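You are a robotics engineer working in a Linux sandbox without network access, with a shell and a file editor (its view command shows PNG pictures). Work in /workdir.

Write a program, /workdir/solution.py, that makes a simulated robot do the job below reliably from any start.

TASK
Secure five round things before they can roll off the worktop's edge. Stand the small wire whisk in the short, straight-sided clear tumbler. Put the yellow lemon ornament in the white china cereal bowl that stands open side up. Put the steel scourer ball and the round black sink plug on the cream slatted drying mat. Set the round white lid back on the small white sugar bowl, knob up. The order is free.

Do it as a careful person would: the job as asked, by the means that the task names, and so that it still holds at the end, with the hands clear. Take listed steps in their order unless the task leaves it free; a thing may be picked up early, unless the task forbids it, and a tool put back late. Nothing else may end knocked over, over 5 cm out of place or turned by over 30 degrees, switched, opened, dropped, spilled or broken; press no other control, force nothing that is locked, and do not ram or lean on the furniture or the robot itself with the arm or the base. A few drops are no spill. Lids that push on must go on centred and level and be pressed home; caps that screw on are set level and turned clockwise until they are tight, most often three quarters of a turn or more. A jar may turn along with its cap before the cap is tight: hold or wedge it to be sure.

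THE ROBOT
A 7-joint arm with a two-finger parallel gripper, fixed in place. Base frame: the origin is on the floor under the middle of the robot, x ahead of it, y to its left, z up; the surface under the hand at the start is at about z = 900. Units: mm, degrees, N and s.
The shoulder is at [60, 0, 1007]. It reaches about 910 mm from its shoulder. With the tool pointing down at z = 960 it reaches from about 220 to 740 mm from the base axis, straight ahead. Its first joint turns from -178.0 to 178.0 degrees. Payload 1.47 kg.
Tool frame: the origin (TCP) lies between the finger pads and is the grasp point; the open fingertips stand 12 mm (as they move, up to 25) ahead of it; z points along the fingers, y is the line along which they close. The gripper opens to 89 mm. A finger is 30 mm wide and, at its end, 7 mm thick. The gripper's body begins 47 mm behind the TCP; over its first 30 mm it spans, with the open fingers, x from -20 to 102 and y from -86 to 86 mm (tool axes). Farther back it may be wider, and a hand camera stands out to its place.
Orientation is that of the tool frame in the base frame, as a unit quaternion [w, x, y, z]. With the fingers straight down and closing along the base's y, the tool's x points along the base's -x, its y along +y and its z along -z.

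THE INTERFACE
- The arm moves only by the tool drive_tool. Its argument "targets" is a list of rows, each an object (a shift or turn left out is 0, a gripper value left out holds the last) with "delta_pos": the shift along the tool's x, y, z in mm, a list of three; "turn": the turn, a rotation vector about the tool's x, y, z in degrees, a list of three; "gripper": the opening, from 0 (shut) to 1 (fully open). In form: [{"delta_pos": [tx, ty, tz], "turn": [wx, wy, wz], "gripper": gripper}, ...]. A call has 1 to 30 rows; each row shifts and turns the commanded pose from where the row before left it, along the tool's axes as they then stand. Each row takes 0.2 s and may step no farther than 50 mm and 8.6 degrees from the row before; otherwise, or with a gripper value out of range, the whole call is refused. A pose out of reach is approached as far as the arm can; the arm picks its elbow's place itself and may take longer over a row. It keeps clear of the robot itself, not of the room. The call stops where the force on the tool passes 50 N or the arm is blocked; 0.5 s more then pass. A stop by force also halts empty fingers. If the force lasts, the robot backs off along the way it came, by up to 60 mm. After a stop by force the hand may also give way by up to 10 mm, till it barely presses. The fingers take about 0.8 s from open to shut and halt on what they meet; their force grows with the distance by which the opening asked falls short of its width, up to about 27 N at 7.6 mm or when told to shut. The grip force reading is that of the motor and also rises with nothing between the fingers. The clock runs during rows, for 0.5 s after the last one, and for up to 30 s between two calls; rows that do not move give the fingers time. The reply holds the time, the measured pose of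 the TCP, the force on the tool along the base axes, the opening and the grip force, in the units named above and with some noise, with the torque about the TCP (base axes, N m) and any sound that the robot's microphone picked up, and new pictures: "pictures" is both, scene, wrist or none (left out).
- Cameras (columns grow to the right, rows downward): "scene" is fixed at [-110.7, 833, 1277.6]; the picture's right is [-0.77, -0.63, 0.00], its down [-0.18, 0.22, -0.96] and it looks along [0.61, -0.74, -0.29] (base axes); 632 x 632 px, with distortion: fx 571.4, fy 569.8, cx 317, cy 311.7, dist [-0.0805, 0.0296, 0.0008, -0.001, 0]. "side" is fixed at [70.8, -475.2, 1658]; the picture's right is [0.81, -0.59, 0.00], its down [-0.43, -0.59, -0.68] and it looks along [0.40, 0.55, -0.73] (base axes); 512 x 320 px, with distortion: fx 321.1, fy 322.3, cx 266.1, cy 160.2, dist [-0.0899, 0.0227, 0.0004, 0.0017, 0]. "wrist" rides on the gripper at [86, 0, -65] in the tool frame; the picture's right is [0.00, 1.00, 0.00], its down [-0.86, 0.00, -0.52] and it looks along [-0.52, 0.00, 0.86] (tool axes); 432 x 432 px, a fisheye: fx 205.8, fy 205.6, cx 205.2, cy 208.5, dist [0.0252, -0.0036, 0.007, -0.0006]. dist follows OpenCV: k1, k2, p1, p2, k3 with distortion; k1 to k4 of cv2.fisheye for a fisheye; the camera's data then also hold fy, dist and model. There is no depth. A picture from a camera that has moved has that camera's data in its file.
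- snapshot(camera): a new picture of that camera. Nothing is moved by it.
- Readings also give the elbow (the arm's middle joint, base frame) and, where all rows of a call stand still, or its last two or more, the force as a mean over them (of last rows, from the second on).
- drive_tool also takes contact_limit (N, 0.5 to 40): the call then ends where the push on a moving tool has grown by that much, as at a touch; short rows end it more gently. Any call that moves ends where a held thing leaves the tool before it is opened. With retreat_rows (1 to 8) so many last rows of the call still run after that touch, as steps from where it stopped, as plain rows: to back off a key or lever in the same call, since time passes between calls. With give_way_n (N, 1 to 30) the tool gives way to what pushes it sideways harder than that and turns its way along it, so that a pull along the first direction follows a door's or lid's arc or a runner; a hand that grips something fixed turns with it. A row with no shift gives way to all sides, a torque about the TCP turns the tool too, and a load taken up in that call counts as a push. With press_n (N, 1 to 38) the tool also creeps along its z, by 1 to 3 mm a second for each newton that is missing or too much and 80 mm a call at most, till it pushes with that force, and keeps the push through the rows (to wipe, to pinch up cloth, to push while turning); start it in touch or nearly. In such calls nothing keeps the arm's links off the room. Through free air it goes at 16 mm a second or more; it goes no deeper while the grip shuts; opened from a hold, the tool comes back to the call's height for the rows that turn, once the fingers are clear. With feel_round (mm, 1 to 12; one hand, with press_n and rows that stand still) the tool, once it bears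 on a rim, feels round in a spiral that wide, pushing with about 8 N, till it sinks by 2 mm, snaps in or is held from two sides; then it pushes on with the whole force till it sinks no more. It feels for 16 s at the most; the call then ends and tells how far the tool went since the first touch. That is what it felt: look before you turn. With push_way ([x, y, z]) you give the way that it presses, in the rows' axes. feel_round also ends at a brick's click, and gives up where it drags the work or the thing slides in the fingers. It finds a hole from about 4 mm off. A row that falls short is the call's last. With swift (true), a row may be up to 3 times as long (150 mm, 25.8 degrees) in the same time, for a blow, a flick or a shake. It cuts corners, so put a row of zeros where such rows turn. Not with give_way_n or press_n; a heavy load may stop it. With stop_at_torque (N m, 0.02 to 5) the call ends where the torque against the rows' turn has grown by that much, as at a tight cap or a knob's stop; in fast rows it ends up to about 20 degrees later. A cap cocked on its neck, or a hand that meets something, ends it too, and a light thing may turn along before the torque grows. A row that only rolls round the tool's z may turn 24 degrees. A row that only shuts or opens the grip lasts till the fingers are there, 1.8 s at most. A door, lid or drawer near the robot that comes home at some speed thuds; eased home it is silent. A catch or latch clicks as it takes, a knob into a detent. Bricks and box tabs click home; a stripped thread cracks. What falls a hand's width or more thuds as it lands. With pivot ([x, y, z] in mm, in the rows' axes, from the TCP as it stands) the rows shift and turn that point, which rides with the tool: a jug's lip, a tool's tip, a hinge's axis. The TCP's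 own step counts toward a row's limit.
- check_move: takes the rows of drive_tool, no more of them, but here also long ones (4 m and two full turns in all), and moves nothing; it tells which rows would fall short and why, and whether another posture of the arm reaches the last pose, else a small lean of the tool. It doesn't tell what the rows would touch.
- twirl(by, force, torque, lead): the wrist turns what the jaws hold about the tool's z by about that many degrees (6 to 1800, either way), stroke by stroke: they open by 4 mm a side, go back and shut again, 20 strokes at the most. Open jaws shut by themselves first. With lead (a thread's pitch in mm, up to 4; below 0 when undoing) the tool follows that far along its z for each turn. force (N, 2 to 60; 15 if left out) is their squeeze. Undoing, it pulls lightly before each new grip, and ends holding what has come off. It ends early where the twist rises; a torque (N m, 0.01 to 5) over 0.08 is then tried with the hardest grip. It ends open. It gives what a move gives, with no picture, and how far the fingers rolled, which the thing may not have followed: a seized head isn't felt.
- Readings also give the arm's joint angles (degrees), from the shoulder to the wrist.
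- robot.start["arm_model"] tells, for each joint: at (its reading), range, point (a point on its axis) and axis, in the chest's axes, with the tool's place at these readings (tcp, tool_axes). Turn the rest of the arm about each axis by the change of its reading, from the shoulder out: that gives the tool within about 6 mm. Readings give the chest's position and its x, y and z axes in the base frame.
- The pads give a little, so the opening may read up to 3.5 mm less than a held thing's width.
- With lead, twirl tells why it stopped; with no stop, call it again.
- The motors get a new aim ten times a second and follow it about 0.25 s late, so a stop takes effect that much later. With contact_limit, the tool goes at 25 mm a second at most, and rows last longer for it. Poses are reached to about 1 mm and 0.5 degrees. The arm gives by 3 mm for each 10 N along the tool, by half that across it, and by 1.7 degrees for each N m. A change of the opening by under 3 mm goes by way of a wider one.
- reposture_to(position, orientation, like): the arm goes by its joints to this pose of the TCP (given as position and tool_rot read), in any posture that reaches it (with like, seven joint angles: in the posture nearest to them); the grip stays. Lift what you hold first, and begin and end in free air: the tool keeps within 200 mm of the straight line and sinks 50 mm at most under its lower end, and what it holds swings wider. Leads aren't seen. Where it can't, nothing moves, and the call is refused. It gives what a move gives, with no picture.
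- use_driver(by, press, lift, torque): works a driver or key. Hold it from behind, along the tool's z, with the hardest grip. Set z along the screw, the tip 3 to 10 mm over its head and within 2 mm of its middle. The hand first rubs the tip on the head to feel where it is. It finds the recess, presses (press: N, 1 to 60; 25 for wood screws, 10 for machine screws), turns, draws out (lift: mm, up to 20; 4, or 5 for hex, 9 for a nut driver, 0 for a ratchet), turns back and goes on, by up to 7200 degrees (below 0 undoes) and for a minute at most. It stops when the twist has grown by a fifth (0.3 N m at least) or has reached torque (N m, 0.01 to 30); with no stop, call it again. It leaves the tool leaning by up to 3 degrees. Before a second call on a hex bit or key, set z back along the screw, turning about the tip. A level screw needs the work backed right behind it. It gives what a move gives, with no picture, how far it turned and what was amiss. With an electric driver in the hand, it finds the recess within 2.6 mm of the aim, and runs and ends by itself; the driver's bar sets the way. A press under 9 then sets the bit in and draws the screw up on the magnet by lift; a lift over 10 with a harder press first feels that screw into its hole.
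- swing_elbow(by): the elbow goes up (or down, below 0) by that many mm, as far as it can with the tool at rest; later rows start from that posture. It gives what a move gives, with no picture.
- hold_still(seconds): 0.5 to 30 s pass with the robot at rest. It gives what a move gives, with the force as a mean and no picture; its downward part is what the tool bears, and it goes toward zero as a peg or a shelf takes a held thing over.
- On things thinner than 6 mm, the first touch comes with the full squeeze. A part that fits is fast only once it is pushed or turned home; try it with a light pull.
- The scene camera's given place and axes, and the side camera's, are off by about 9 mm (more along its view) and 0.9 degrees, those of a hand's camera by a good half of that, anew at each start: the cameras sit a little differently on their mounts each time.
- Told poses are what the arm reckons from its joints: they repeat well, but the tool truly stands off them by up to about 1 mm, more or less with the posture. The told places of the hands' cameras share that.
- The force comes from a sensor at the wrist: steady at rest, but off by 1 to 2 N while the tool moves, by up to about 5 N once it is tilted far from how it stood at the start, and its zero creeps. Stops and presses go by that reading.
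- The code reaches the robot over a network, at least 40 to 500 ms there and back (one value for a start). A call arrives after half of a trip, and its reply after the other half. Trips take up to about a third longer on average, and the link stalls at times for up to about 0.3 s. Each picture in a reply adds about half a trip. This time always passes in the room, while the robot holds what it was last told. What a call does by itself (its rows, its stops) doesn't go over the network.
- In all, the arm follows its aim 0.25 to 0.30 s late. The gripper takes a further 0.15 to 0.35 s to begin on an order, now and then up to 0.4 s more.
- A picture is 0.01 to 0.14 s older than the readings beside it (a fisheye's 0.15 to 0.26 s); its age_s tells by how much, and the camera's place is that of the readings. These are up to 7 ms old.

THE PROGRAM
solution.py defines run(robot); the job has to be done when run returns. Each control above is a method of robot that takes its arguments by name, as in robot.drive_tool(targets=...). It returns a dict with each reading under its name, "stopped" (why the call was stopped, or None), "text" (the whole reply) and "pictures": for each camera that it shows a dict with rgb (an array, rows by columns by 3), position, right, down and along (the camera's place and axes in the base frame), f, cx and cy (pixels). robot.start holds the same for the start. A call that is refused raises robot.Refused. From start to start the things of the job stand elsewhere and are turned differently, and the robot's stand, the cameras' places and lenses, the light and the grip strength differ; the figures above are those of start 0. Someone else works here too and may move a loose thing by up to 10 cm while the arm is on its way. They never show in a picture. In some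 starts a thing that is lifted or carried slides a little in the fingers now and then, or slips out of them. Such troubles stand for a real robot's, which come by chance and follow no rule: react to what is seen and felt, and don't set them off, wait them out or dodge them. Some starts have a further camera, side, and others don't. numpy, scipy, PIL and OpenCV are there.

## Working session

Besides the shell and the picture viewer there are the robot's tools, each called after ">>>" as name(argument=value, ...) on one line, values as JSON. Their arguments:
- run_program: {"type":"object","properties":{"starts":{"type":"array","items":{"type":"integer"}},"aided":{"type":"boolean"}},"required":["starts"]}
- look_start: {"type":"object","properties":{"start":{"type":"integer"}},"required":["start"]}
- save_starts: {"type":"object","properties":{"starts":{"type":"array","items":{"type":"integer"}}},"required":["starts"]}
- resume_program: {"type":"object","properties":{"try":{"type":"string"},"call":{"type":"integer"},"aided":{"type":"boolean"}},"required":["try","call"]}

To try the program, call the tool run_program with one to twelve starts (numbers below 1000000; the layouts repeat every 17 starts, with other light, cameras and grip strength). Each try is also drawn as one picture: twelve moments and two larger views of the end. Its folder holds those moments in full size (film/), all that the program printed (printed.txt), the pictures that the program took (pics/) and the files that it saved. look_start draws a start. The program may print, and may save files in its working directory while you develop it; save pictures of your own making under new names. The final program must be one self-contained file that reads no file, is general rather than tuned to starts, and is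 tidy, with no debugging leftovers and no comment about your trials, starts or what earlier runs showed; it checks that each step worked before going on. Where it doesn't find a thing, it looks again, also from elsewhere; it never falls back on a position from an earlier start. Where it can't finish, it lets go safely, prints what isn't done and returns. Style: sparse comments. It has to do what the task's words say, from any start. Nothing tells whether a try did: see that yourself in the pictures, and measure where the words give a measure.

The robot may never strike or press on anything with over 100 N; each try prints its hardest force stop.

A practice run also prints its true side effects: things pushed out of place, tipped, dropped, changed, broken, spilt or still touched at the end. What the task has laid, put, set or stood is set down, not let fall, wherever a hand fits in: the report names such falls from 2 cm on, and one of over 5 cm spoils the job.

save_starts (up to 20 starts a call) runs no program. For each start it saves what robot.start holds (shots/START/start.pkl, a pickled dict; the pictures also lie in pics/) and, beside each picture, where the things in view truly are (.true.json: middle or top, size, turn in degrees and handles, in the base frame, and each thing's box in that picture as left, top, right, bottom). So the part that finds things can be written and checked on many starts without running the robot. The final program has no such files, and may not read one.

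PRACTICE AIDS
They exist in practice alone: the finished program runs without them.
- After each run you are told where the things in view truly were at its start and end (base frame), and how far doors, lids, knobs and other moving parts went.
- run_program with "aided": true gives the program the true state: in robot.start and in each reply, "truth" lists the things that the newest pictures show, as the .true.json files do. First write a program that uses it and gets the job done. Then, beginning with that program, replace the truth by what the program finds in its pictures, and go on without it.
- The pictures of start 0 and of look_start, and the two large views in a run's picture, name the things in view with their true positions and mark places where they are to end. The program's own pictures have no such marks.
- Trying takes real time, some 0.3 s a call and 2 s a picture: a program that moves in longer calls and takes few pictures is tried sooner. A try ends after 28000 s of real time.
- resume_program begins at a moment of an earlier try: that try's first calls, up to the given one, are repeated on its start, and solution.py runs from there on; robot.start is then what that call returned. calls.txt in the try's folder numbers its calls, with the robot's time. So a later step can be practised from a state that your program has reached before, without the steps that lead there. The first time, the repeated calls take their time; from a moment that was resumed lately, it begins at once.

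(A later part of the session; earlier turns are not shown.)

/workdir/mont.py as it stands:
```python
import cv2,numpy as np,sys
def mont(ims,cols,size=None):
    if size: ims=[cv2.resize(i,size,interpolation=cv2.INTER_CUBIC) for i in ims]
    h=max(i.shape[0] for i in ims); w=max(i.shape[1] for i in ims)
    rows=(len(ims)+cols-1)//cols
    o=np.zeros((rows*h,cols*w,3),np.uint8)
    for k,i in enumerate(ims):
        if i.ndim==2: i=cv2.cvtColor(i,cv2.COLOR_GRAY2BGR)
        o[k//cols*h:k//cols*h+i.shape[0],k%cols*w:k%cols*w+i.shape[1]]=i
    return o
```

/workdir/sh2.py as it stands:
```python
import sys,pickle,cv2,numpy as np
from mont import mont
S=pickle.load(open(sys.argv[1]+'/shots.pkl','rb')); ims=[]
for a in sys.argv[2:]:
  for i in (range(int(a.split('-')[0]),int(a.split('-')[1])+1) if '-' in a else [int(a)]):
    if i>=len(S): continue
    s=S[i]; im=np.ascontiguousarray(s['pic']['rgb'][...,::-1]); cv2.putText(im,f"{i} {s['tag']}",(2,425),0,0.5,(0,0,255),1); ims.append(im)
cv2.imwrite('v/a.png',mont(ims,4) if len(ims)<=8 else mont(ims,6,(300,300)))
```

View /workdir/runs/010_start25/film.png

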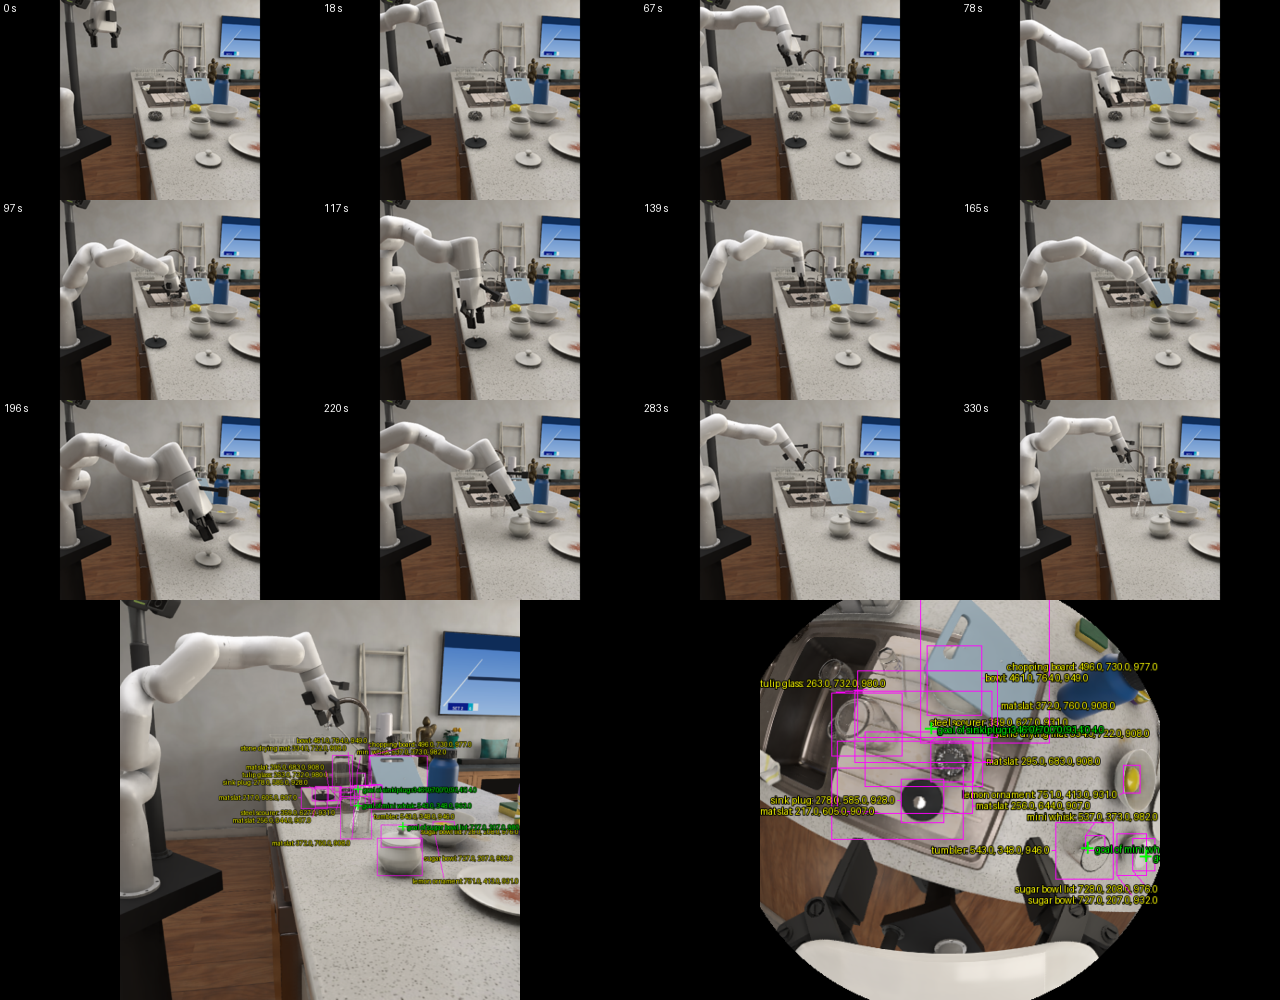

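```bash
cd /workdir && awk '/^== lid/{f=1} /^== whisk/{f=0} f' runs/010_start22/log.txt | cut -c1-135 | sed -n 11,34p;  awk '/^== whisk/{f=1} f' runs/010_start22/log.txt | cut -c1-135 | grep -A14 "floor"; python sh2.py runs/010_start22 21 22 23 24 27 28 29 30
```

```text
 go 194.5 [ 376.7 -323.3  987.5] err [0.3 0.5 0.2] 0.1 F [0.1, -0.2, 0.0] w 49.6 0.0 J [12, -7, -55, 117, -6, 66, 5] 
 go 196.8 [ 376.7 -323.3  947.5] err [-0.   0.2  0.4] 0.1 F [0.0, 0.0, -0.1] w 49.6 0.1 J [12, -3, -56, 122, -3, 59, 2] 
 grip 0 19.6 28.1 
 go 200.3 [ 376.7 -323.3  972.6] err [-0.   0.3 -0.1] 0.1 F [-0.1, 0.1, -1.0] w 19.6 27.5 J [12, -5, -55, 119, -5, 64, 4] 
  true [378.0, -322.0, 935.0] 2 [915.0, 955.0]
 go 201.6 [ 376.7 -323.2 1035.9] err [-0.4  0.6  0. ] 0.2 F [0.2, -0.4, -0.8] w 19.6 28.1 J [11, -8, -53, 111, -7, 74, 6] 
 go 203.5 [ 434.4 -132.2 1035.9] err [0.  0.5 0.5] 0.2 F [-0.3, -0.1, -0.7] w 19.6 27.8 J [21, -20, -35, 121, -11, 75, 10] 
 shot 22 place
  spot sugar bowl [ 505.2 -158.   900. ] off [-1.8 -1. ]
 place roll 0
 go 205.8 [ 505.  -157.9 1036. ] err [ 0.8 -0.2  0.8] 0.2 F [-0.2, -0.2, -0.8] w 19.6 27.8 J [22, -1, -41, 107, -1, 74, 0] 
 go 207.1 [ 505.  -157.9 1019.9] err [-0.4  0.1 -0.1] 0.1 F [-0.5, 0.1, -0.5] w 19.6 28.2 J [22, -1, -41, 109, -1, 71, 0] 
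 go 208.7 [ 505.  -157.9  995.9] err [ 0.3  0.2 19.3] 0.1 F [-0.1, 0.0, -0.1] w 19.6 28.1 J [22, -1, -41, 110, -1, 70, 0] stopped in ro
 rest 9.3
  true [507.0, -157.0, 978.0] 2 [957.0, 998.0]
 feel None
 rest 7.7
 grip 34 33.6 0.0 
 go 229.1 [ 502.3 -153.2 1041.6] err [ 0.5  2.8 -2.3] 0.6 F [0.1, -0.1, -0.3] w 33.6 0.0 J [21, -2, -39, 107, -1, 74, 1] 
 grip 0 0.0 22.6 
 go 231.5 [ 502.5 -153.5 1030.1] err [ 0.3  1.6 -2.2] 0.4 F [-0.2, -0.1, 0.1] w 0.0 22.7 J [20, -2, -39, 109, -1, 73, 0] 
 go 234.1 [ 502.4 -153.7 1012.1] err [0.7 1.9 6.2] 0.3 F [-0.3, 0.3, 0.5] w 0.0 22.7 J [20, -2, -39, 110, -1, 71, 0] stopped in row 10:
 knob True 0.3
  true [503.0, -154.0, 976.0] 0 [958.0, 994.0]
 floor 1.4
 go 285.9 [433.4 304.1 931.5] err [-0.1  0.1  0.2] 0.0 F [0.4, -0.1, 0.1] w 26.5 0.0 J [31, -7, 12, 140, -48, 27, 81] 
 grip 0 5.6 27.0 
 go 288.9 [433.4 304.1 956.6] err [-0.6 -0.  -0.5] 0.2 F [0.2, 0.1, -0.6] w 5.6 26.6 J [32, -10, 12, 139, -43, 30, 75] 
  true [477.0, 307.0, 933.0] 3 [918.0, 947.0]
 stand roll -92
 go 291.3 [ 433.2  304.1 1148.2] err [-0.4  0.5 -0.3] 0.2 F [0.5, 0.0, 0.2] w 5.6 26.2 J [36, -19, 10, 117, -24, 57, 53] 
 go 295.2 [ 577.7  201.8 1148.2] err [0.3 0.7 1. ] 0.5 F [-0.8, -0.3, -0.5] w 5.6 26.9 J [16, 21, -13, 63, 34, 101, 80] 
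 shot 27 place_whisk
  spot tumbler [586.8 182.3 900. ] off [-0.2 -1.7]
 go 297.4 [ 580.3  201.  1138.2] err [0.2 0.6 0.3] 0.3 F [0.0, 0.0, -0.3] w 5.6 26.8 J [17, 21, -13, 65, 34, 99, 79] 
 go 301.6 [ 580.3  201.  1054.2] err [ 0.5  1.  -0.3] 0.2 F [-0.1, 0.2, -0.2] w 5.6 27.2 J [19, 18, -12, 83, 33, 86, 73] 
 go 303.6 [ 580.3  201.  1024.2] err [ 0.2  0.9 19.2] 0.2 F [0.1, 0.1, -0.1] w 5.6 27.0 J [19, 18, -12, 84, 33, 85, 72] stopped in row 
 rest 5.2
  true [579.0, 206.0, 992.0] 64 [909.0, 1076.0]
```

View /workdir/v/a.png

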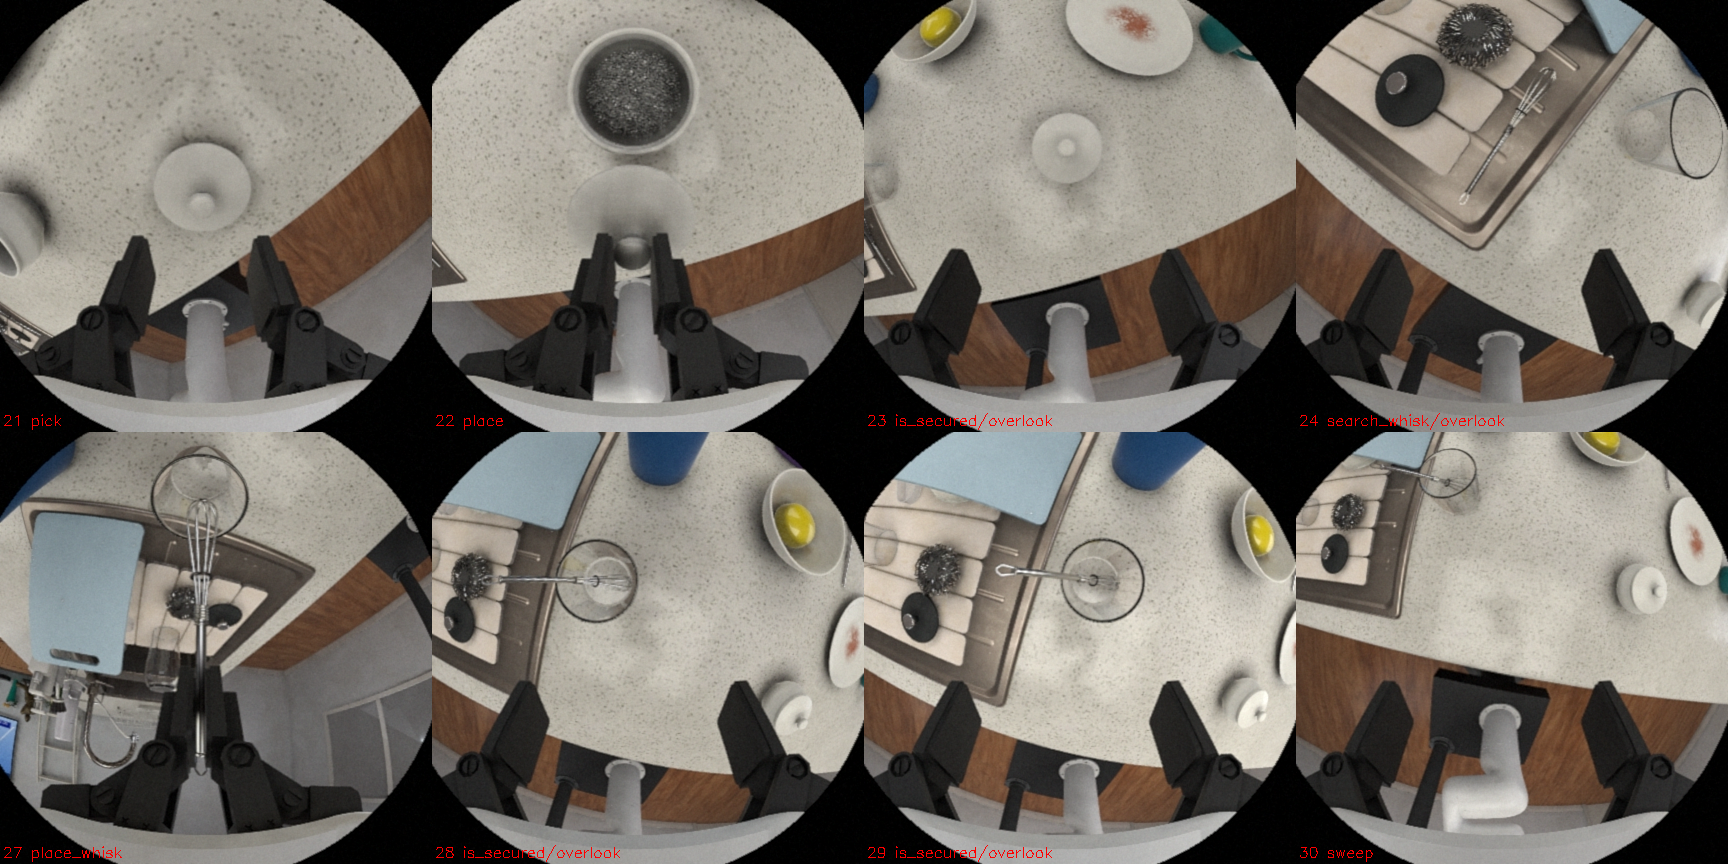

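>>> run_program(starts=[26,27,28,29,30,31,32,33,34,36], aided=true)

```text
start 26: the program ran to its end; ended at 322 s after 158 calls; force stops 0; side effects: none; picture: runs/011_start26/film.png
truly, at the start (base frame, mm): mini whisk middle [477.0, 157.0, 908.0], turned -87.0 degrees; tumbler middle [800.0, -110.0, 946.0], turned -19.0 degrees; lemon ornament middle [476.0, -39.0, 923.0], turned -152.0 degrees; dirty bowl top [652.0, -166.0, 908.0], turned -172.0 degrees; steel scourer middle [333.0, -103.0, 917.0], turned 85.0 degrees; drying mat top [590.0, 300.0, 914.0], turned -90.0 degrees; sink plug middle [370.0, -200.0, 916.0], turned -90.0 degrees; sugar bowl lid middle [511.0, -248.0, 918.0], turned 84.0 degrees; sugar bowl middle [421.0, -438.0, 932.0], turned 145.0 degrees; mat slat middle [432.0, 324.0, 907.0], turned to 1.6 degrees (shut 0.0, open 178.0); mat slat middle [487.0, 324.0, 907.0], turned to 1.6 degrees (shut 0.0, open 178.0); tulip glass middle [554.0, 381.0, 980.0], turned -90.0 degrees; mat slat middle [542.0, 324.0, 908.0], turned to 0.1 degrees (shut 0.0, open 178.0); stone drying mat middle [596.0, 324.0, 908.0], turned -90.0 degrees
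truly, at the end (base frame, mm): mini whisk middle [825.0, -108.0, 982.0], turned 94.0 degrees; tumbler middle [800.0, -110.0, 946.0], turned -19.0 degrees; lemon ornament middle [654.0, -166.0, 931.0], turned -163.0 degrees; dirty bowl top [652.0, -166.0, 908.0], turned -172.0 degrees; steel scourer middle [467.0, 269.0, 930.0]; drying mat top [590.0, 300.0, 914.0], turned -90.0 degrees; sink plug middle [545.0, 236.0, 929.0], turned -150.0 degrees; sugar bowl lid middle [421.0, -439.0, 976.0], turned 62.0 degrees; sugar bowl middle [421.0, -438.0, 932.0], turned 145.0 degrees; chopping board middle [717.0, 215.0, 977.0], turned -90.0 degrees; bottle cap middle [780.0, 26.0, 1096.0], turned -90.0 degrees; bowl middle [716.0, 264.0, 949.0], turned -90.0 degrees; tulip glass middle [554.0, 381.0, 980.0], turned -90.0 degrees; mat slat middle [651.0, 324.0, 908.0], turned to -0.0 degrees (shut 0.0, open 178.0); stone drying mat middle [596.0, 324.0, 908.0], turned -90.0 degrees; mat slat middle [706.0, 324.0, 908.0], turned to -0.0 degrees (shut 0.0, open 178.0)
truly, parts that move: mat slat turns from 0 (shut) to 178 (open) degrees: 1.6 at the start, 1.6 to 1.6 on the way, 1.6 at the end; mat slat turns from 0 (shut) to 178 (open) degrees: 1.6 at the start, 1.6 to 1.6 on the way, 1.6 at the end; mat slat turns from 0 (shut) to 178 (open) degrees: 0.1 at the start, 0 to 0.1 on the way, 0 at the end; mat slat turns from 0 (shut) to 178 (open) degrees: -0.1 at the start, -0.1 to -0 on the way, -0 at the end; pull spout slides from 0 (shut) to 5 (open) mm: -0 at the start, -0 to -0 on the way, -0 at the end; spray bottle trigger turns from 0 (shut) to 20 (open) degrees: -0 at the start, -0 to -0 on the way, -0 at the end; mat slat turns from 0 (shut) to 178 (open) degrees: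 -0.1 at the start, -0.1 to 1.6 on the way, -0 at the end; mat slat turns from 0 (shut) to 178 (open) degrees: -0 at the start, -0 to -0 on the way, -0 at the end

start 27: the program ran to its end; ended at 372 s after 148 calls; force stops 0; side effects: none; picture: runs/011_start27/film.png
truly, at the start (base frame, mm): mini whisk middle [191.0, 555.0, 908.0], turned -42.0 degrees; tumbler middle [374.0, 432.0, 946.0], turned -37.0 degrees; lemon ornament middle [338.0, 533.0, 923.0], turned -132.0 degrees; dirty bowl top [653.0, 502.0, 908.0], turned -22.0 degrees; steel scourer middle [279.0, 282.0, 917.0], turned 62.0 degrees; drying mat top [169.0, 735.0, 914.0], turned -45.0 degrees; sink plug middle [521.0, 63.0, 916.0], turned 106.0 degrees; sugar bowl lid middle [589.0, 188.0, 918.0], turned 44.0 degrees; sugar bowl middle [487.0, 326.0, 932.0], turned -124.0 degrees
truly, at the end (base frame, mm): mini whisk middle [350.0, 440.0, 982.0], turned -108.0 degrees; tumbler middle [374.0, 432.0, 946.0], turned -37.0 degrees; lemon ornament middle [654.0, 501.0, 931.0], turned -78.0 degrees; dirty bowl top [653.0, 502.0, 908.0], turned -22.0 degrees; steel scourer middle [99.0, 622.0, 929.0]; drying mat top [169.0, 735.0, 914.0], turned -45.0 degrees; sink plug middle [179.0, 661.0, 929.0], turned -137.0 degrees; sugar bowl lid middle [487.0, 327.0, 976.0], turned 56.0 degrees; sugar bowl middle [487.0, 326.0, 932.0], turned -124.0 degrees; bottle cap middle [498.0, 676.0, 1096.0], turned -45.0 degrees; drink bottle middle [498.0, 676.0, 1002.0], turned -45.0 degrees; chopping board middle [319.0, 765.0, 977.0], turned -45.0 degrees; bowl middle [284.0, 799.0, 949.0], turned -45.0 degrees; tulip glass middle [87.0, 767.0, 980.0], turned -45.0 degrees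; stone drying mat middle [157.0, 757.0, 908.0], turned -45.0 degrees; mat slat middle [118.0, 718.0, 908.0], turned to 0.0 degrees (shut 0.0, open 178.0)
truly, parts that move: mat slat turns from 0 (shut) to 178 (open) degrees: 1.6 at the start, 1.6 to 1.6 on the way, 1.6 at the end; mat slat turns from 0 (shut) to 178 (open) degrees: 1.6 at the start, 1.6 to 1.6 on the way, 1.6 at the end; mat slat turns from 0 (shut) to 178 (open) degrees: 0.1 at the start, 0 to 0.1 on the way, 0 at the end; pull spout slides from 0 (shut) to 5 (open) mm: -0 at the start, -0 to -0 on the way, -0 at the end; spray bottle trigger turns from 0 (shut) to 20 (open) degrees: -0 at the start, -0 to -0 on the way, -0 at the end; mat slat turns from 0 (shut) to 178 (open) degrees: 0.1 at the start, 0 to 1.6 on the way, 0 at the end; mat slat turns from 0 (shut) to 178 (open) degrees: -0.1 at the start, -0.1 to -0 on the way, -0 at the end

start 28: the program ran to its end; ended at 315 s after 145 calls; force stops 0; side effects: none; picture: runs/011_start28/film.png
truly, at the start (base frame, mm): mini whisk middle [261.0, 484.0, 908.0], turned -42.0 degrees; tumbler middle [477.0, 513.0, 946.0], turned -163.0 degrees; lemon ornament middle [322.0, 246.0, 923.0], turned -114.0 degrees; dirty bowl top [621.0, 405.0, 908.0], turned -104.0 degrees; steel scourer middle [456.0, 315.0, 917.0], turned 81.0 degrees; drying mat top [240.0, 665.0, 914.0], turned -45.0 degrees; sink plug middle [427.0, 106.0, 916.0], turned 177.0 degrees; sugar bowl lid middle [655.0, 14.0, 918.0], turned 129.0 degrees; sugar bowl middle [603.0, 176.0, 932.0], turned -154.0 degrees
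truly, at the end (base frame, mm): mini whisk middle [496.0, 530.0, 982.0], turned 131.0 degrees; tumbler middle [477.0, 513.0, 946.0], turned -163.0 degrees; lemon ornament middle [621.0, 405.0, 931.0], turned -122.0 degrees; dirty bowl top [621.0, 405.0, 908.0], turned -104.0 degrees; steel scourer middle [248.0, 593.0, 931.0]; drying mat top [240.0, 665.0, 914.0], turned -45.0 degrees; sink plug middle [169.0, 558.0, 928.0], turned -152.0 degrees; sugar bowl lid middle [603.0, 177.0, 976.0], turned 146.0 degrees; sugar bowl middle [603.0, 176.0, 932.0], turned -154.0 degrees; chopping board middle [390.0, 695.0, 977.0], turned -45.0 degrees; bottle cap middle [568.0, 606.0, 1096.0], turned -45.0 degrees; bowl middle [355.0, 729.0, 949.0], turned -45.0 degrees; tulip glass middle [157.0, 697.0, 980.0], turned -45.0 degrees; stone drying mat middle [228.0, 686.0, 908.0], turned -45.0 degrees; mat slat middle [189.0, 648.0, 908.0], turned to 0.0 degrees (shut 0.0, open 178.0); drink bottle middle [568.0, 606.0, 1002.0], turned -45.0 degrees
truly, parts that move: mat slat turns from 0 (shut) to 178 (open) degrees: 1.6 at the start, 1.6 to 1.6 on the way, 1.6 at the end; mat slat turns from 0 (shut) to 178 (open) degrees: 1.6 at the start, 1.6 to 1.6 on the way, 1.6 at the end; mat slat turns from 0 (shut) to 178 (open) degrees: 0.1 at the start, 0 to 0.1 on the way, 0 at the end; mat slat turns from 0 (shut) to 178 (open) degrees: -0.1 at the start, -0.1 to -0 on the way, -0 at the end; pull spout slides from 0 (shut) to 5 (open) mm: -0 at the start, -0 to -0 on the way, -0 at the end; mat slat turns from 0 (shut) to 178 (open) degrees: 0.1 at the start, -0 to 0.1 on the way, 0 at the end

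start 29: the program ran to its end; ended at 384 s after 173 calls; force stops 0; side effects: none; picture: runs/011_start29/film.png
truly, at the start (base frame, mm): mini whisk middle [297.0, 449.0, 908.0], turned -42.0 degrees; tumbler middle [489.0, 381.0, 946.0], turned -156.0 degrees; lemon ornament middle [384.0, 227.0, 923.0], turned 144.0 degrees; steel scourer middle [580.0, 193.0, 917.0], turned -27.0 degrees; drying mat top [276.0, 629.0, 914.0], turned -45.0 degrees; sink plug middle [671.0, 99.0, 916.0], turned 35.0 degrees; sugar bowl lid middle [472.0, 88.0, 918.0], turned -172.0 degrees; sugar bowl middle [723.0, -24.0, 932.0], turned -27.0 degrees
truly, at the end (base frame, mm): mini whisk middle [474.0, 401.0, 982.0], turned -144.0 degrees; tumbler middle [489.0, 381.0, 946.0], turned -156.0 degrees; lemon ornament middle [723.0, 404.0, 931.0], turned 139.0 degrees; dirty bowl top [721.0, 405.0, 908.0], turned 53.0 degrees; steel scourer middle [229.0, 498.0, 930.0]; drying mat top [276.0, 629.0, 914.0], turned -45.0 degrees; sink plug middle [293.0, 562.0, 929.0], turned -13.0 degrees; sugar bowl lid middle [723.0, -23.0, 976.0], turned 155.0 degrees; sugar bowl middle [723.0, -24.0, 932.0], turned -27.0 degrees; chopping board middle [425.0, 659.0, 977.0], turned -45.0 degrees; tulip glass middle [193.0, 661.0, 980.0], turned -45.0 degrees; bowl middle [390.0, 693.0, 949.0], turned -45.0 degrees; stone drying mat middle [263.0, 651.0, 908.0], turned -45.0 degrees; mat slat middle [224.0, 612.0, 908.0], turned to 0.0 degrees (shut 0.0, open 178.0); bottle cap middle [604.0, 570.0, 1096.0], turned -45.0 degrees; mat slat middle [302.0, 690.0, 908.0], turned to -0.0 degrees (shut 0.0, open 178.0)
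truly, parts that move: mat slat turns from 0 (shut) to 178 (open) degrees: 1.6 at the start, 1.6 to 1.6 on the way, 1.6 at the end; mat slat turns from 0 (shut) to 178 (open) degrees: 1.6 at the start, 1.6 to 1.6 on the way, 1.6 at the end; mat slat turns from 0 (shut) to 178 (open) degrees: 0.1 at the start, 0 to 0.1 on the way, 0 at the end; mat slat turns from 0 (shut) to 178 (open) degrees: -0.1 at the start, -0.1 to -0 on the way, -0 at the end; pull spout slides from 0 (shut) to 5 (open) mm: -0 at the start, -0 to -0 on the way, -0 at the end; cutlery drawer slides from 0 (shut) to 420 (open) mm: 0 at the start, 0 to 0 on the way, 0 at the end; spray bottle trigger turns from 0 (shut) to 20 (open) degrees: -0 at the start, -0 to -0 on the way, -0 at the end; mat slat turns from 0 (shut) to 178 (open) degrees: 0 at the start, 0 to 0 on the way, 0 at the end
SETBACK the lid slipped out

start 30: the program ran to its end; ended at 322 s after 147 calls; force stops 0; side effects: none; picture: runs/011_start30/film.png
truly, at the start (base frame, mm): mini whisk middle [332.0, 484.0, 908.0], turned -42.0 degrees; tumbler middle [449.0, 412.0, 946.0], turned 67.0 degrees; lemon ornament middle [370.0, 291.0, 923.0], turned 51.0 degrees; dirty bowl top [760.0, 397.0, 908.0], turned -121.0 degrees; steel scourer middle [571.0, 269.0, 917.0], turned 24.0 degrees; drying mat top [311.0, 665.0, 914.0], turned -45.0 degrees; sink plug middle [461.0, 143.0, 916.0], turned -21.0 degrees; sugar bowl lid middle [728.0, -76.0, 918.0], turned 28.0 degrees; sugar bowl middle [627.0, 103.0, 932.0], turned -47.0 degrees
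truly, at the end (base frame, mm): mini whisk middle [431.0, 429.0, 982.0], turned -130.0 degrees; tumbler middle [449.0, 412.0, 946.0], turned 67.0 degrees; lemon ornament middle [760.0, 395.0, 931.0], turned 37.0 degrees; dirty bowl top [760.0, 397.0, 908.0], turned -121.0 degrees; steel scourer middle [247.0, 549.0, 930.0]; drying mat top [311.0, 665.0, 914.0], turned -45.0 degrees; sink plug middle [326.0, 585.0, 929.0], turned -19.0 degrees; sugar bowl lid middle [627.0, 103.0, 976.0], turned 45.0 degrees; sugar bowl middle [627.0, 103.0, 932.0], turned -47.0 degrees; tulip glass middle [228.0, 697.0, 980.0], turned -45.0 degrees; chopping board middle [461.0, 695.0, 977.0], turned -45.0 degrees; mat slat middle [260.0, 647.0, 908.0], turned to 0.0 degrees (shut 0.0, open 178.0); mat slat middle [221.0, 609.0, 907.0], turned to 1.6 degrees (shut 0.0, open 178.0); stone drying mat middle [299.0, 686.0, 908.0], turned -45.0 degrees; bowl middle [426.0, 728.0, 949.0], turned -45.0 degrees; mat slat middle [182.0, 570.0, 907.0], turned to 1.6 degrees (shut 0.0, open 178.0)
truly, parts that move: mat slat turns from 0 (shut) to 178 (open) degrees: 1.6 at the start, 1.6 to 1.6 on the way, 1.6 at the end; mat slat turns from 0 (shut) to 178 (open) degrees: 1.6 at the start, 1.6 to 1.6 on the way, 1.6 at the end; mat slat turns from 0 (shut) to 178 (open) degrees: 0.1 at the start, 0 to 0.1 on the way, 0 at the end; pull spout slides from 0 (shut) to 5 (open) mm: -0 at the start, -0 to -0 on the way, -0 at the end; mat slat turns from 0 (shut) to 178 (open) degrees: 0.1 at the start, 0.1 to 0.1 on the way, 0.1 at the end; mat slat turns from 0 (shut) to 178 (open) degrees: -0.1 at the start, -0.1 to -0 on the way, -0.1 at the end; spray bottle trigger turns from 0 (shut)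 to 20 (open) degrees: -0 at the start, -0 to -0 on the way, -0 at the end

start 31: the program ran to its end; ended at 362 s after 159 calls; force stops 0; side effects: none; picture: runs/011_start31/film.png
truly, at the start (base frame, mm): mini whisk middle [261.0, 484.0, 908.0], turned -42.0 degrees; tumbler middle [433.0, 372.0, 946.0], turned 62.0 degrees; lemon ornament middle [276.0, 283.0, 923.0], turned 48.0 degrees; dirty bowl top [688.0, 458.0, 908.0], turned -164.0 degrees; steel scourer middle [505.0, 296.0, 917.0], turned -52.0 degrees; drying mat top [240.0, 665.0, 914.0], turned -45.0 degrees; sink plug middle [491.0, 45.0, 916.0], turned -53.0 degrees; sugar bowl lid middle [668.0, -63.0, 918.0], turned -20.0 degrees; sugar bowl middle [587.0, 123.0, 932.0], turned -15.0 degrees
truly, at the end (base frame, mm): mini whisk middle [412.0, 386.0, 983.0], turned -122.0 degrees; tumbler middle [433.0, 372.0, 946.0], turned 62.0 degrees; lemon ornament middle [688.0, 458.0, 931.0], turned 32.0 degrees; dirty bowl top [688.0, 458.0, 908.0], turned -164.0 degrees; steel scourer middle [171.0, 550.0, 929.0]; drying mat top [240.0, 665.0, 914.0], turned -45.0 degrees; sink plug middle [251.0, 589.0, 929.0], turned -76.0 degrees; sugar bowl lid middle [586.0, 124.0, 976.0], turned -7.0 degrees; sugar bowl middle [587.0, 123.0, 932.0], turned -15.0 degrees; chopping board middle [390.0, 695.0, 977.0], turned -45.0 degrees; bottle cap middle [568.0, 606.0, 1096.0], turned -45.0 degrees; bowl middle [355.0, 729.0, 949.0], turned -45.0 degrees; tulip glass middle [157.0, 697.0, 980.0], turned -45.0 degrees; stone drying mat middle [228.0, 686.0, 908.0], turned -45.0 degrees; mat slat middle [189.0, 648.0, 908.0], turned to 0.0 degrees (shut 0.0, open 178.0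); drink bottle middle [568.0, 606.0, 1002.0], turned -45.0 degrees
truly, parts that move: mat slat turns from 0 (shut) to 178 (open) degrees: 1.6 at the start, 1.6 to 1.6 on the way, 1.6 at the end; mat slat turns from 0 (shut) to 178 (open) degrees: 1.6 at the start, 1.6 to 1.6 on the way, 1.6 at the end; mat slat turns from 0 (shut) to 178 (open) degrees: 0.1 at the start, 0 to 0.1 on the way, 0 at the end; mat slat turns from 0 (shut) to 178 (open) degrees: -0.1 at the start, -0.1 to -0 on the way, -0 at the end; pull spout slides from 0 (shut) to 5 (open) mm: -0 at the start, -0 to -0 on the way, -0 at the end; mat slat turns from 0 (shut) to 178 (open) degrees: 0 at the start, 0 to 0 on the way, 0 at the end

start 32: the program ran to its end; ended at 325 s after 148 calls; force stops 0; side effects: none; picture: runs/011_start32/film.png
truly, at the start (base frame, mm): mini whisk middle [477.0, 207.0, 908.0], turned -87.0 degrees; tumbler middle [596.0, -9.0, 946.0], turned -90.0 degrees; lemon ornament middle [418.0, 74.0, 923.0], turned 157.0 degrees; dirty bowl top [764.0, -130.0, 908.0], turned -20.0 degrees; steel scourer middle [490.0, -51.0, 917.0], turned 83.0 degrees; drying mat top [590.0, 350.0, 914.0], turned -90.0 degrees; sink plug middle [377.0, -65.0, 916.0], turned 121.0 degrees; sugar bowl lid middle [355.0, -362.0, 918.0], turned -85.0 degrees; sugar bowl middle [510.0, -230.0, 932.0], turned -90.0 degrees
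truly, at the end (base frame, mm): mini whisk middle [590.0, 15.0, 983.0], turned -166.0 degrees; tumbler middle [596.0, -9.0, 946.0], turned -90.0 degrees; lemon ornament middle [765.0, -129.0, 931.0], turned 135.0 degrees; dirty bowl top [764.0, -130.0, 908.0], turned -19.0 degrees; steel scourer middle [466.0, 295.0, 930.0]; drying mat top [590.0, 350.0, 914.0], turned -90.0 degrees; sink plug middle [553.0, 298.0, 929.0], turned 42.0 degrees; sugar bowl lid middle [510.0, -229.0, 976.0], turned -61.0 degrees; sugar bowl middle [510.0, -230.0, 932.0], turned -90.0 degrees; bottle cap middle [780.0, 76.0, 1096.0], turned -90.0 degrees; chopping board middle [717.0, 265.0, 977.0], turned -90.0 degrees; bowl middle [716.0, 314.0, 949.0], turned -90.0 degrees; drink bottle middle [780.0, 76.0, 1002.0], turned -90.0 degrees; tulip glass middle [554.0, 431.0, 980.0], turned -90.0 degrees; mat slat middle [651.0, 374.0, 908.0], turned to -0.0 degrees (shut 0.0, open 178.0); stone drying mat middle [596.0, 374.0, 908.0], turned -90.0 degrees
truly, parts that move: mat slat turns from 0 (shut) to 178 (open) degrees: 1.6 at the start, 1.6 to 1.6 on the way, 1.6 at the end; mat slat turns from 0 (shut) to 178 (open) degrees: 1.6 at the start, 1.6 to 1.6 on the way, 1.6 at the end; mat slat turns from 0 (shut) to 178 (open) degrees: 0.1 at the start, 0 to 0.1 on the way, 0 at the end; mat slat turns from 0 (shut) to 178 (open) degrees: -0.1 at the start, -0.1 to -0 on the way, -0 at the end; pull spout slides from 0 (shut) to 5 (open) mm: -0 at the start, -0 to -0 on the way, -0 at the end; spray bottle trigger turns from 0 (shut) to 20 (open) degrees: -0 at the start, -0 to -0 on the way, -0 at the end; mat slat turns from 0 (shut) to 178 (open) degrees: -0.1 at the start, -0.1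 to 1.6 on the way, -0 at the end; cutlery drawer slides from 0 (shut) to 420 (open) mm: 0 at the start, 0 to 0 on the way, 0 at the end

start 33: the program ran to its end; ended at 1387 s after 503 calls; force stops 0; side effects: blue board was pushed out of place; picture: runs/011_start33/film.png
truly, at the start (base frame, mm): mini whisk middle [261.0, 555.0, 908.0], turned -42.0 degrees; tumbler middle [386.0, 547.0, 946.0], turned -130.0 degrees; lemon ornament middle [508.0, 358.0, 923.0], turned 45.0 degrees; dirty bowl top [652.0, 464.0, 908.0], turned 12.0 degrees; steel scourer middle [375.0, 304.0, 917.0], turned -45.0 degrees; drying mat top [240.0, 735.0, 914.0], turned -45.0 degrees; sink plug middle [438.0, 226.0, 916.0], turned -45.0 degrees; sugar bowl lid middle [600.0, 17.0, 918.0], turned -53.0 degrees; sugar bowl middle [634.0, 223.0, 932.0], turned -142.0 degrees
truly, at the end (base frame, mm): mini whisk middle [372.0, 568.0, 982.0], turned -148.0 degrees; tumbler middle [386.0, 547.0, 946.0], turned -130.0 degrees; lemon ornament middle [652.0, 466.0, 931.0], turned 45.0 degrees; dirty bowl top [652.0, 464.0, 908.0], turned 12.0 degrees; steel scourer middle [252.0, 665.0, 931.0]; drying mat top [240.0, 735.0, 914.0], turned -45.0 degrees; sink plug middle [190.0, 603.0, 928.0], turned -13.0 degrees; sugar bowl lid middle [634.0, 224.0, 976.0], turned -34.0 degrees; sugar bowl middle [634.0, 223.0, 932.0], turned -142.0 degrees; chopping board middle [388.0, 695.0, 957.0], turned -98.0 degrees; bottle cap middle [568.0, 676.0, 1096.0], turned -45.0 degrees; tulip glass middle [157.0, 767.0, 980.0], turned -45.0 degrees; bowl middle [355.0, 800.0, 949.0], turned -45.0 degrees; drink bottle middle [568.0, 676.0, 1002.0], turned -45.0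 degrees; mat slat middle [189.0, 718.0, 908.0], turned to 0.0 degrees (shut 0.0, open 178.0); mat slat middle [150.0, 679.0, 907.0], turned to 1.6 degrees (shut 0.0, open 178.0)
truly, parts that move: mat slat turns from 0 (shut) to 178 (open) degrees: 1.6 at the start, 0 to 1.6 on the way, 1.6 at the end; mat slat turns from 0 (shut) to 178 (open) degrees: 1.6 at the start, 1.6 to 1.6 on the way, 1.6 at the end; mat slat turns from 0 (shut) to 178 (open) degrees: 1.6 at the start, 1.6 to 1.6 on the way, 1.6 at the end; mat slat turns from 0 (shut) to 178 (open) degrees: 0.1 at the start, 0 to 0.1 on the way, 0 at the end; pull spout slides from 0 (shut) to 5 (open) mm: -0 at the start, -0 to -0 on the way, -0 at the end; start button slides from 0 (shut) to 2 (open) mm: -0 at the start, -0 to -0 on the way, -0 at the end; power button slides from 0 (shut) to 2 (open) mm: -0 at the start, -0 to -0 on the way, -0 at the end; mat slat turns from 0 (shut) to 178 (open) degrees: -0.1 at the start, -0.1 to -0 on the way, -0 at the end
SETBACK the whisk did not stay in its place
SETBACK the fingers did not get down beside the whisk
SETBACK the whisk does not stay put
SETBACK the whisk does not stay put
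SETBACK the whisk does not stay put
SETBACK the whisk does not stay put
SETBACK the whisk does not stay put
SETBACK the whisk does not stay put
Not done: the whisk is not secured, as the whisk does not stay put.

start 34: the program ran to its end; ended at 321 s after 156 calls; force stops 0; side effects: none; picture: runs/011_start34/film.png
truly, at the start (base frame, mm): mini whisk middle [477.0, 307.0, 908.0], turned -87.0 degrees; tumbler middle [628.0, 141.0, 946.0], turned 103.0 degrees; lemon ornament middle [507.0, 188.0, 923.0], turned 91.0 degrees; dirty bowl top [744.0, -55.0, 908.0], turned 88.0 degrees; steel scourer middle [517.0, -15.0, 917.0], turned -2.0 degrees; drying mat top [590.0, 450.0, 914.0], turned -90.0 degrees; sink plug middle [401.0, 12.0, 916.0], turned -64.0 degrees; sugar bowl lid middle [335.0, -253.0, 918.0], turned -73.0 degrees; sugar bowl middle [470.0, -131.0, 932.0], turned -94.0 degrees; bottle cap middle [780.0, 176.0, 1096.0], turned -90.0 degrees
truly, at the end (base frame, mm): mini whisk middle [629.0, 166.0, 983.0], turned 179.0 degrees; tumbler middle [628.0, 141.0, 946.0], turned 103.0 degrees; lemon ornament middle [745.0, -53.0, 931.0], turned 63.0 degrees; dirty bowl top [744.0, -55.0, 908.0], turned 88.0 degrees; steel scourer middle [463.0, 423.0, 930.0]; drying mat top [590.0, 450.0, 914.0], turned -90.0 degrees; sink plug middle [546.0, 394.0, 929.0], turned 62.0 degrees; sugar bowl lid middle [470.0, -131.0, 976.0], turned -48.0 degrees; sugar bowl middle [470.0, -131.0, 932.0], turned -94.0 degrees; bottle cap middle [780.0, 176.0, 1096.0], turned -90.0 degrees; drink bottle middle [780.0, 176.0, 1002.0], turned -90.0 degrees; chopping board middle [717.0, 365.0, 977.0], turned -90.0 degrees; bowl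 middle [716.0, 414.0, 949.0], turned -90.0 degrees; pull spout middle [930.0, -20.0, 1119.0], slid to -0.0 (shut 0.0, open 5.0); mat slat middle [651.0, 474.0, 908.0], turned to -0.0 degrees (shut 0.0, open 178.0); stone drying mat middle [596.0, 474.0, 908.0], turned -90.0 degrees
truly, parts that move: mat slat turns from 0 (shut) to 178 (open) degrees: 1.6 at the start, 1.6 to 1.6 on the way, 1.6 at the end; mat slat turns from 0 (shut) to 178 (open) degrees: 1.6 at the start, 1.6 to 1.6 on the way, 1.6 at the end; mat slat turns from 0 (shut) to 178 (open) degrees: 0.1 at the start, 0 to 0.1 on the way, 0 at the end; pull spout slides from 0 (shut) to 5 (open) mm: -0 at the start, -0 to -0 on the way, -0 at the end; spray bottle trigger turns from 0 (shut) to 20 (open) degrees: -0 at the start, -0 to -0 on the way, -0 at the end; mat slat turns from 0 (shut) to 178 (open) degrees: -0.1 at the start, -0.1 to -0 on the way, -0 at the end; mat slat turns from 0 (shut) to 178 (open) degrees: -0.1 at the start, -0.1 to -0 on the way, -0 at the end; start button slides from 0 (shut) to 2 (open) mm: -0 at the start, -0 to -0 on the way, -0 at the end

start 36: the program ran to its end; ended at 373 s after 154 calls; force stops 0; side effects: none; picture: runs/011_start36/film.png
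truly, at the start (base frame, mm): mini whisk middle [261.0, 484.0, 908.0], turned -42.0 degrees; tumbler middle [422.0, 473.0, 946.0], turned 57.0 degrees; lemon ornament middle [199.0, 313.0, 923.0], turned 135.0 degrees; dirty bowl top [617.0, 404.0, 908.0], turned -43.0 degrees; steel scourer middle [375.0, 233.0, 917.0], turned -45.0 degrees; drying mat top [240.0, 665.0, 914.0], turned -45.0 degrees; sink plug middle [463.0, 182.0, 916.0], turned 39.0 degrees; sugar bowl lid middle [663.0, 102.0, 918.0], turned 6.0 degrees; sugar bowl middle [518.0, 33.0, 932.0], turned 101.0 degrees
truly, at the end (base frame, mm): mini whisk middle [404.0, 491.0, 982.0], turned -138.0 degrees; tumbler middle [422.0, 473.0, 946.0], turned 57.0 degrees; lemon ornament middle [618.0, 405.0, 931.0], turned 114.0 degrees; dirty bowl top [617.0, 404.0, 908.0], turned -43.0 degrees; steel scourer middle [176.0, 556.0, 930.0]; drying mat top [240.0, 665.0, 914.0], turned -45.0 degrees; sink plug middle [256.0, 592.0, 929.0], turned -154.0 degrees; sugar bowl lid middle [517.0, 33.0, 976.0], turned 0.0 degrees; sugar bowl middle [518.0, 33.0, 932.0], turned 101.0 degrees; chopping board middle [390.0, 695.0, 977.0], turned -45.0 degrees; bottle cap middle [568.0, 606.0, 1096.0], turned -45.0 degrees; bowl middle [355.0, 729.0, 949.0], turned -45.0 degrees; tulip glass middle [157.0, 697.0, 980.0], turned -45.0 degrees; stone drying mat middle [228.0, 686.0, 908.0], turned -45.0 degrees; mat slat middle [189.0, 648.0, 908.0], turned to 0.0 degrees (shut 0.0, open 178.0); drink bottle middle [568.0, 606.0, 1002.0], turned -45.0 degrees
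truly, parts that move: mat slat turns from 0 (shut) to 178 (open) degrees: 1.6 at the start, 0 to 1.6 on the way, 0 at the end; mat slat turns from 0 (shut) to 178 (open) degrees: 1.6 at the start, 1.6 to 1.6 on the way, 1.6 at the end; mat slat turns from 0 (shut) to 178 (open) degrees: 1.6 at the start, 1.6 to 1.6 on the way, 1.6 at the end; mat slat turns from 0 (shut) to 178 (open) degrees: 0.1 at the start, 0 to 0.1 on the way, 0 at the end; mat slat turns from 0 (shut) to 178 (open) degrees: -0.1 at the start, -0.1 to -0 on the way, -0 at the end; pull spout slides from 0 (shut) to 5 (open) mm: -0 at the start, -0 to -0 on the way, -0 at the end; start button slides from 0 (shut) to 2 (open) mm: -0 at the start, -0 to -0 on the way, -0 at the end; power button slides from 0 (shut) to 2 (open) mm: -0 at the start, -0 to -0 on the way, -0 at the end
```

```bash
cd /workdir; cat > st.sh <<'E'
#!/bin/bash
for d in "$@"; do echo -n "${d#runs/}: "; grep -E "^(==|SETBACK|SEARCH|UNFOLD|RECHECK| rest| knob| leaning| floor| feel| whisk pre|  whisk|  candidate|  BYSTANDER|  SOUND| stand)|locate .*[0-9] off" $d/log.txt | grep -v "locate.*\]  off\|SEARCH whisk None" | sed -E 's/^  whisk ([0-9.]+ [0-9.]+).*/w \1/; s/^  candidate ([0-9.]+).*/c \1/; s/^== (sink )?([a-z]+).*/=\2/; s/^ whisk pre ([0-9]+ [0-9.]+).*/pre \1/; s/^ feel (....).*/feel \1/; s/^ rest/r/; s/^ +//' | cut -c1-70 | head -${N:-40} | tr '\n' '|'; echo; done
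E
./st.sh runs/011_start*; python sh2.py runs/011_start33 27-34
```

```text
011_start26: =scourer|r 0.3|=plug|r 0.4|=lemon|r 0.4|=lid|r -0.3|knob True -0.0|=whisk|c 0.27|w 0.31 0.42|w 0.34 0.42|pre 25 0.37|floor 0.7|stand roll -165|r 3.1|leaning 0.2|
011_start27: =scourer|r 0.5|=plug|r 1.7|=lemon|r 3.0|=lid|r 0.2|knob True 0.5|=whisk|c 0.12|w 0.25 0.28|w 0.24 0.27|pre 35 0.22|floor 1.6|stand roll -77|r 6.2|leaning 0.15|
011_start28: =scourer|r 1.7|=plug|r 1.8|=lemon|r 0.1|=lid|r -0.1|knob True 0.6|=whisk|c 0.24|w 0.38 0.45|w 0.39 0.44|pre 35 0.41|floor 1.7|stand roll 165|r 1.5|leaning 0.2|
011_start29: =scourer|r -0.4|=plug|r 1.6|=lemon|r 0.3|=lid|SETBACK the lid slipped out|=lid|r 0.2|knob True 1.6|=whisk|c 0.25|w 0.41 0.44|w 0.35 0.44|pre 35 0.41|floor 2.2|stand roll -92|r 2.6|leaning 0.25|
011_start30: =scourer|r -0.3|=plug|r 2.2|=lemon|r -0.9|=lid|r 0.2|knob True -0.1|=whisk|c 0.21|w 0.33 0.42|w 0.31 0.41|pre 35 0.38|floor 0.1|stand roll -92|r 0.7|leaning 0.21|
011_start31: =scourer|r -0.2|=plug|r 0.4|=lemon|r -0.5|=lid|r 0.2|knob True 0.1|=whisk|c 0.13|w 0.22 0.26|w 0.21 0.26|pre 35 0.23|floor 1.2|stand roll -77|r 2.4|leaning 0.12|
011_start32: =scourer|r -0.1|=plug|r 0.1|=lemon|r 0.0|=lid|r 0.0|knob True 0.3|=whisk|c 0.25|w 0.34 0.43|w 0.36 0.43|pre 35 0.37|floor 1.3|stand roll -77|r 2.0|leaning 0.23|
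011_start33: =scourer|r 1.5|=plug|r -0.1|=lemon|r -0.2|=lid|r -0.1|knob True -0.1|=whisk|c 0.15|w 0.24 0.32|w 0.23 0.32|pre 35 0.27|floor 1.0|stand roll -122|r 1.7|leaning 0.06|leaning 0.06|SETBACK the whisk did not stay in its place|=whisk|leaning 0.08|leaning 0.02|w 0.06 0.17|SEARCH whisk [374.67 565.23 900.  ]|w 0.09 0.1|w 0.19 0.08|w 0.08 0.16|c 0.09|w 0.11 0.21|c 0.09|w 0.14 0.18|c 0.08|w 0.08 0.1|c 0.07|w 0.1 0.26|w 0.16 0.15|SEARCH whisk [141.34 647.52 913.  ]|w 0.11 0.15|w 0.1 0.28|
011_start34: =scourer|r -0.5|=plug|r 0.2|=lemon|r -0.4|=lid|r 0.1|knob True 0.2|=whisk|c 0.23|w 0.3 0.39|w 0.32 0.4|pre 35 0.33|floor 1.3|stand roll -107|r 1.4|leaning 0.19|
011_start36: =scourer|r 0.8|=plug|r 0.3|=lemon|r 0.0|=lid|r 0.1|knob True 0.1|=whisk|c 0.21|w 0.32 0.39|w 0.34 0.39|pre 35 0.32|floor 1.1|stand roll -107|r 1.0|leaning 0.17|
```

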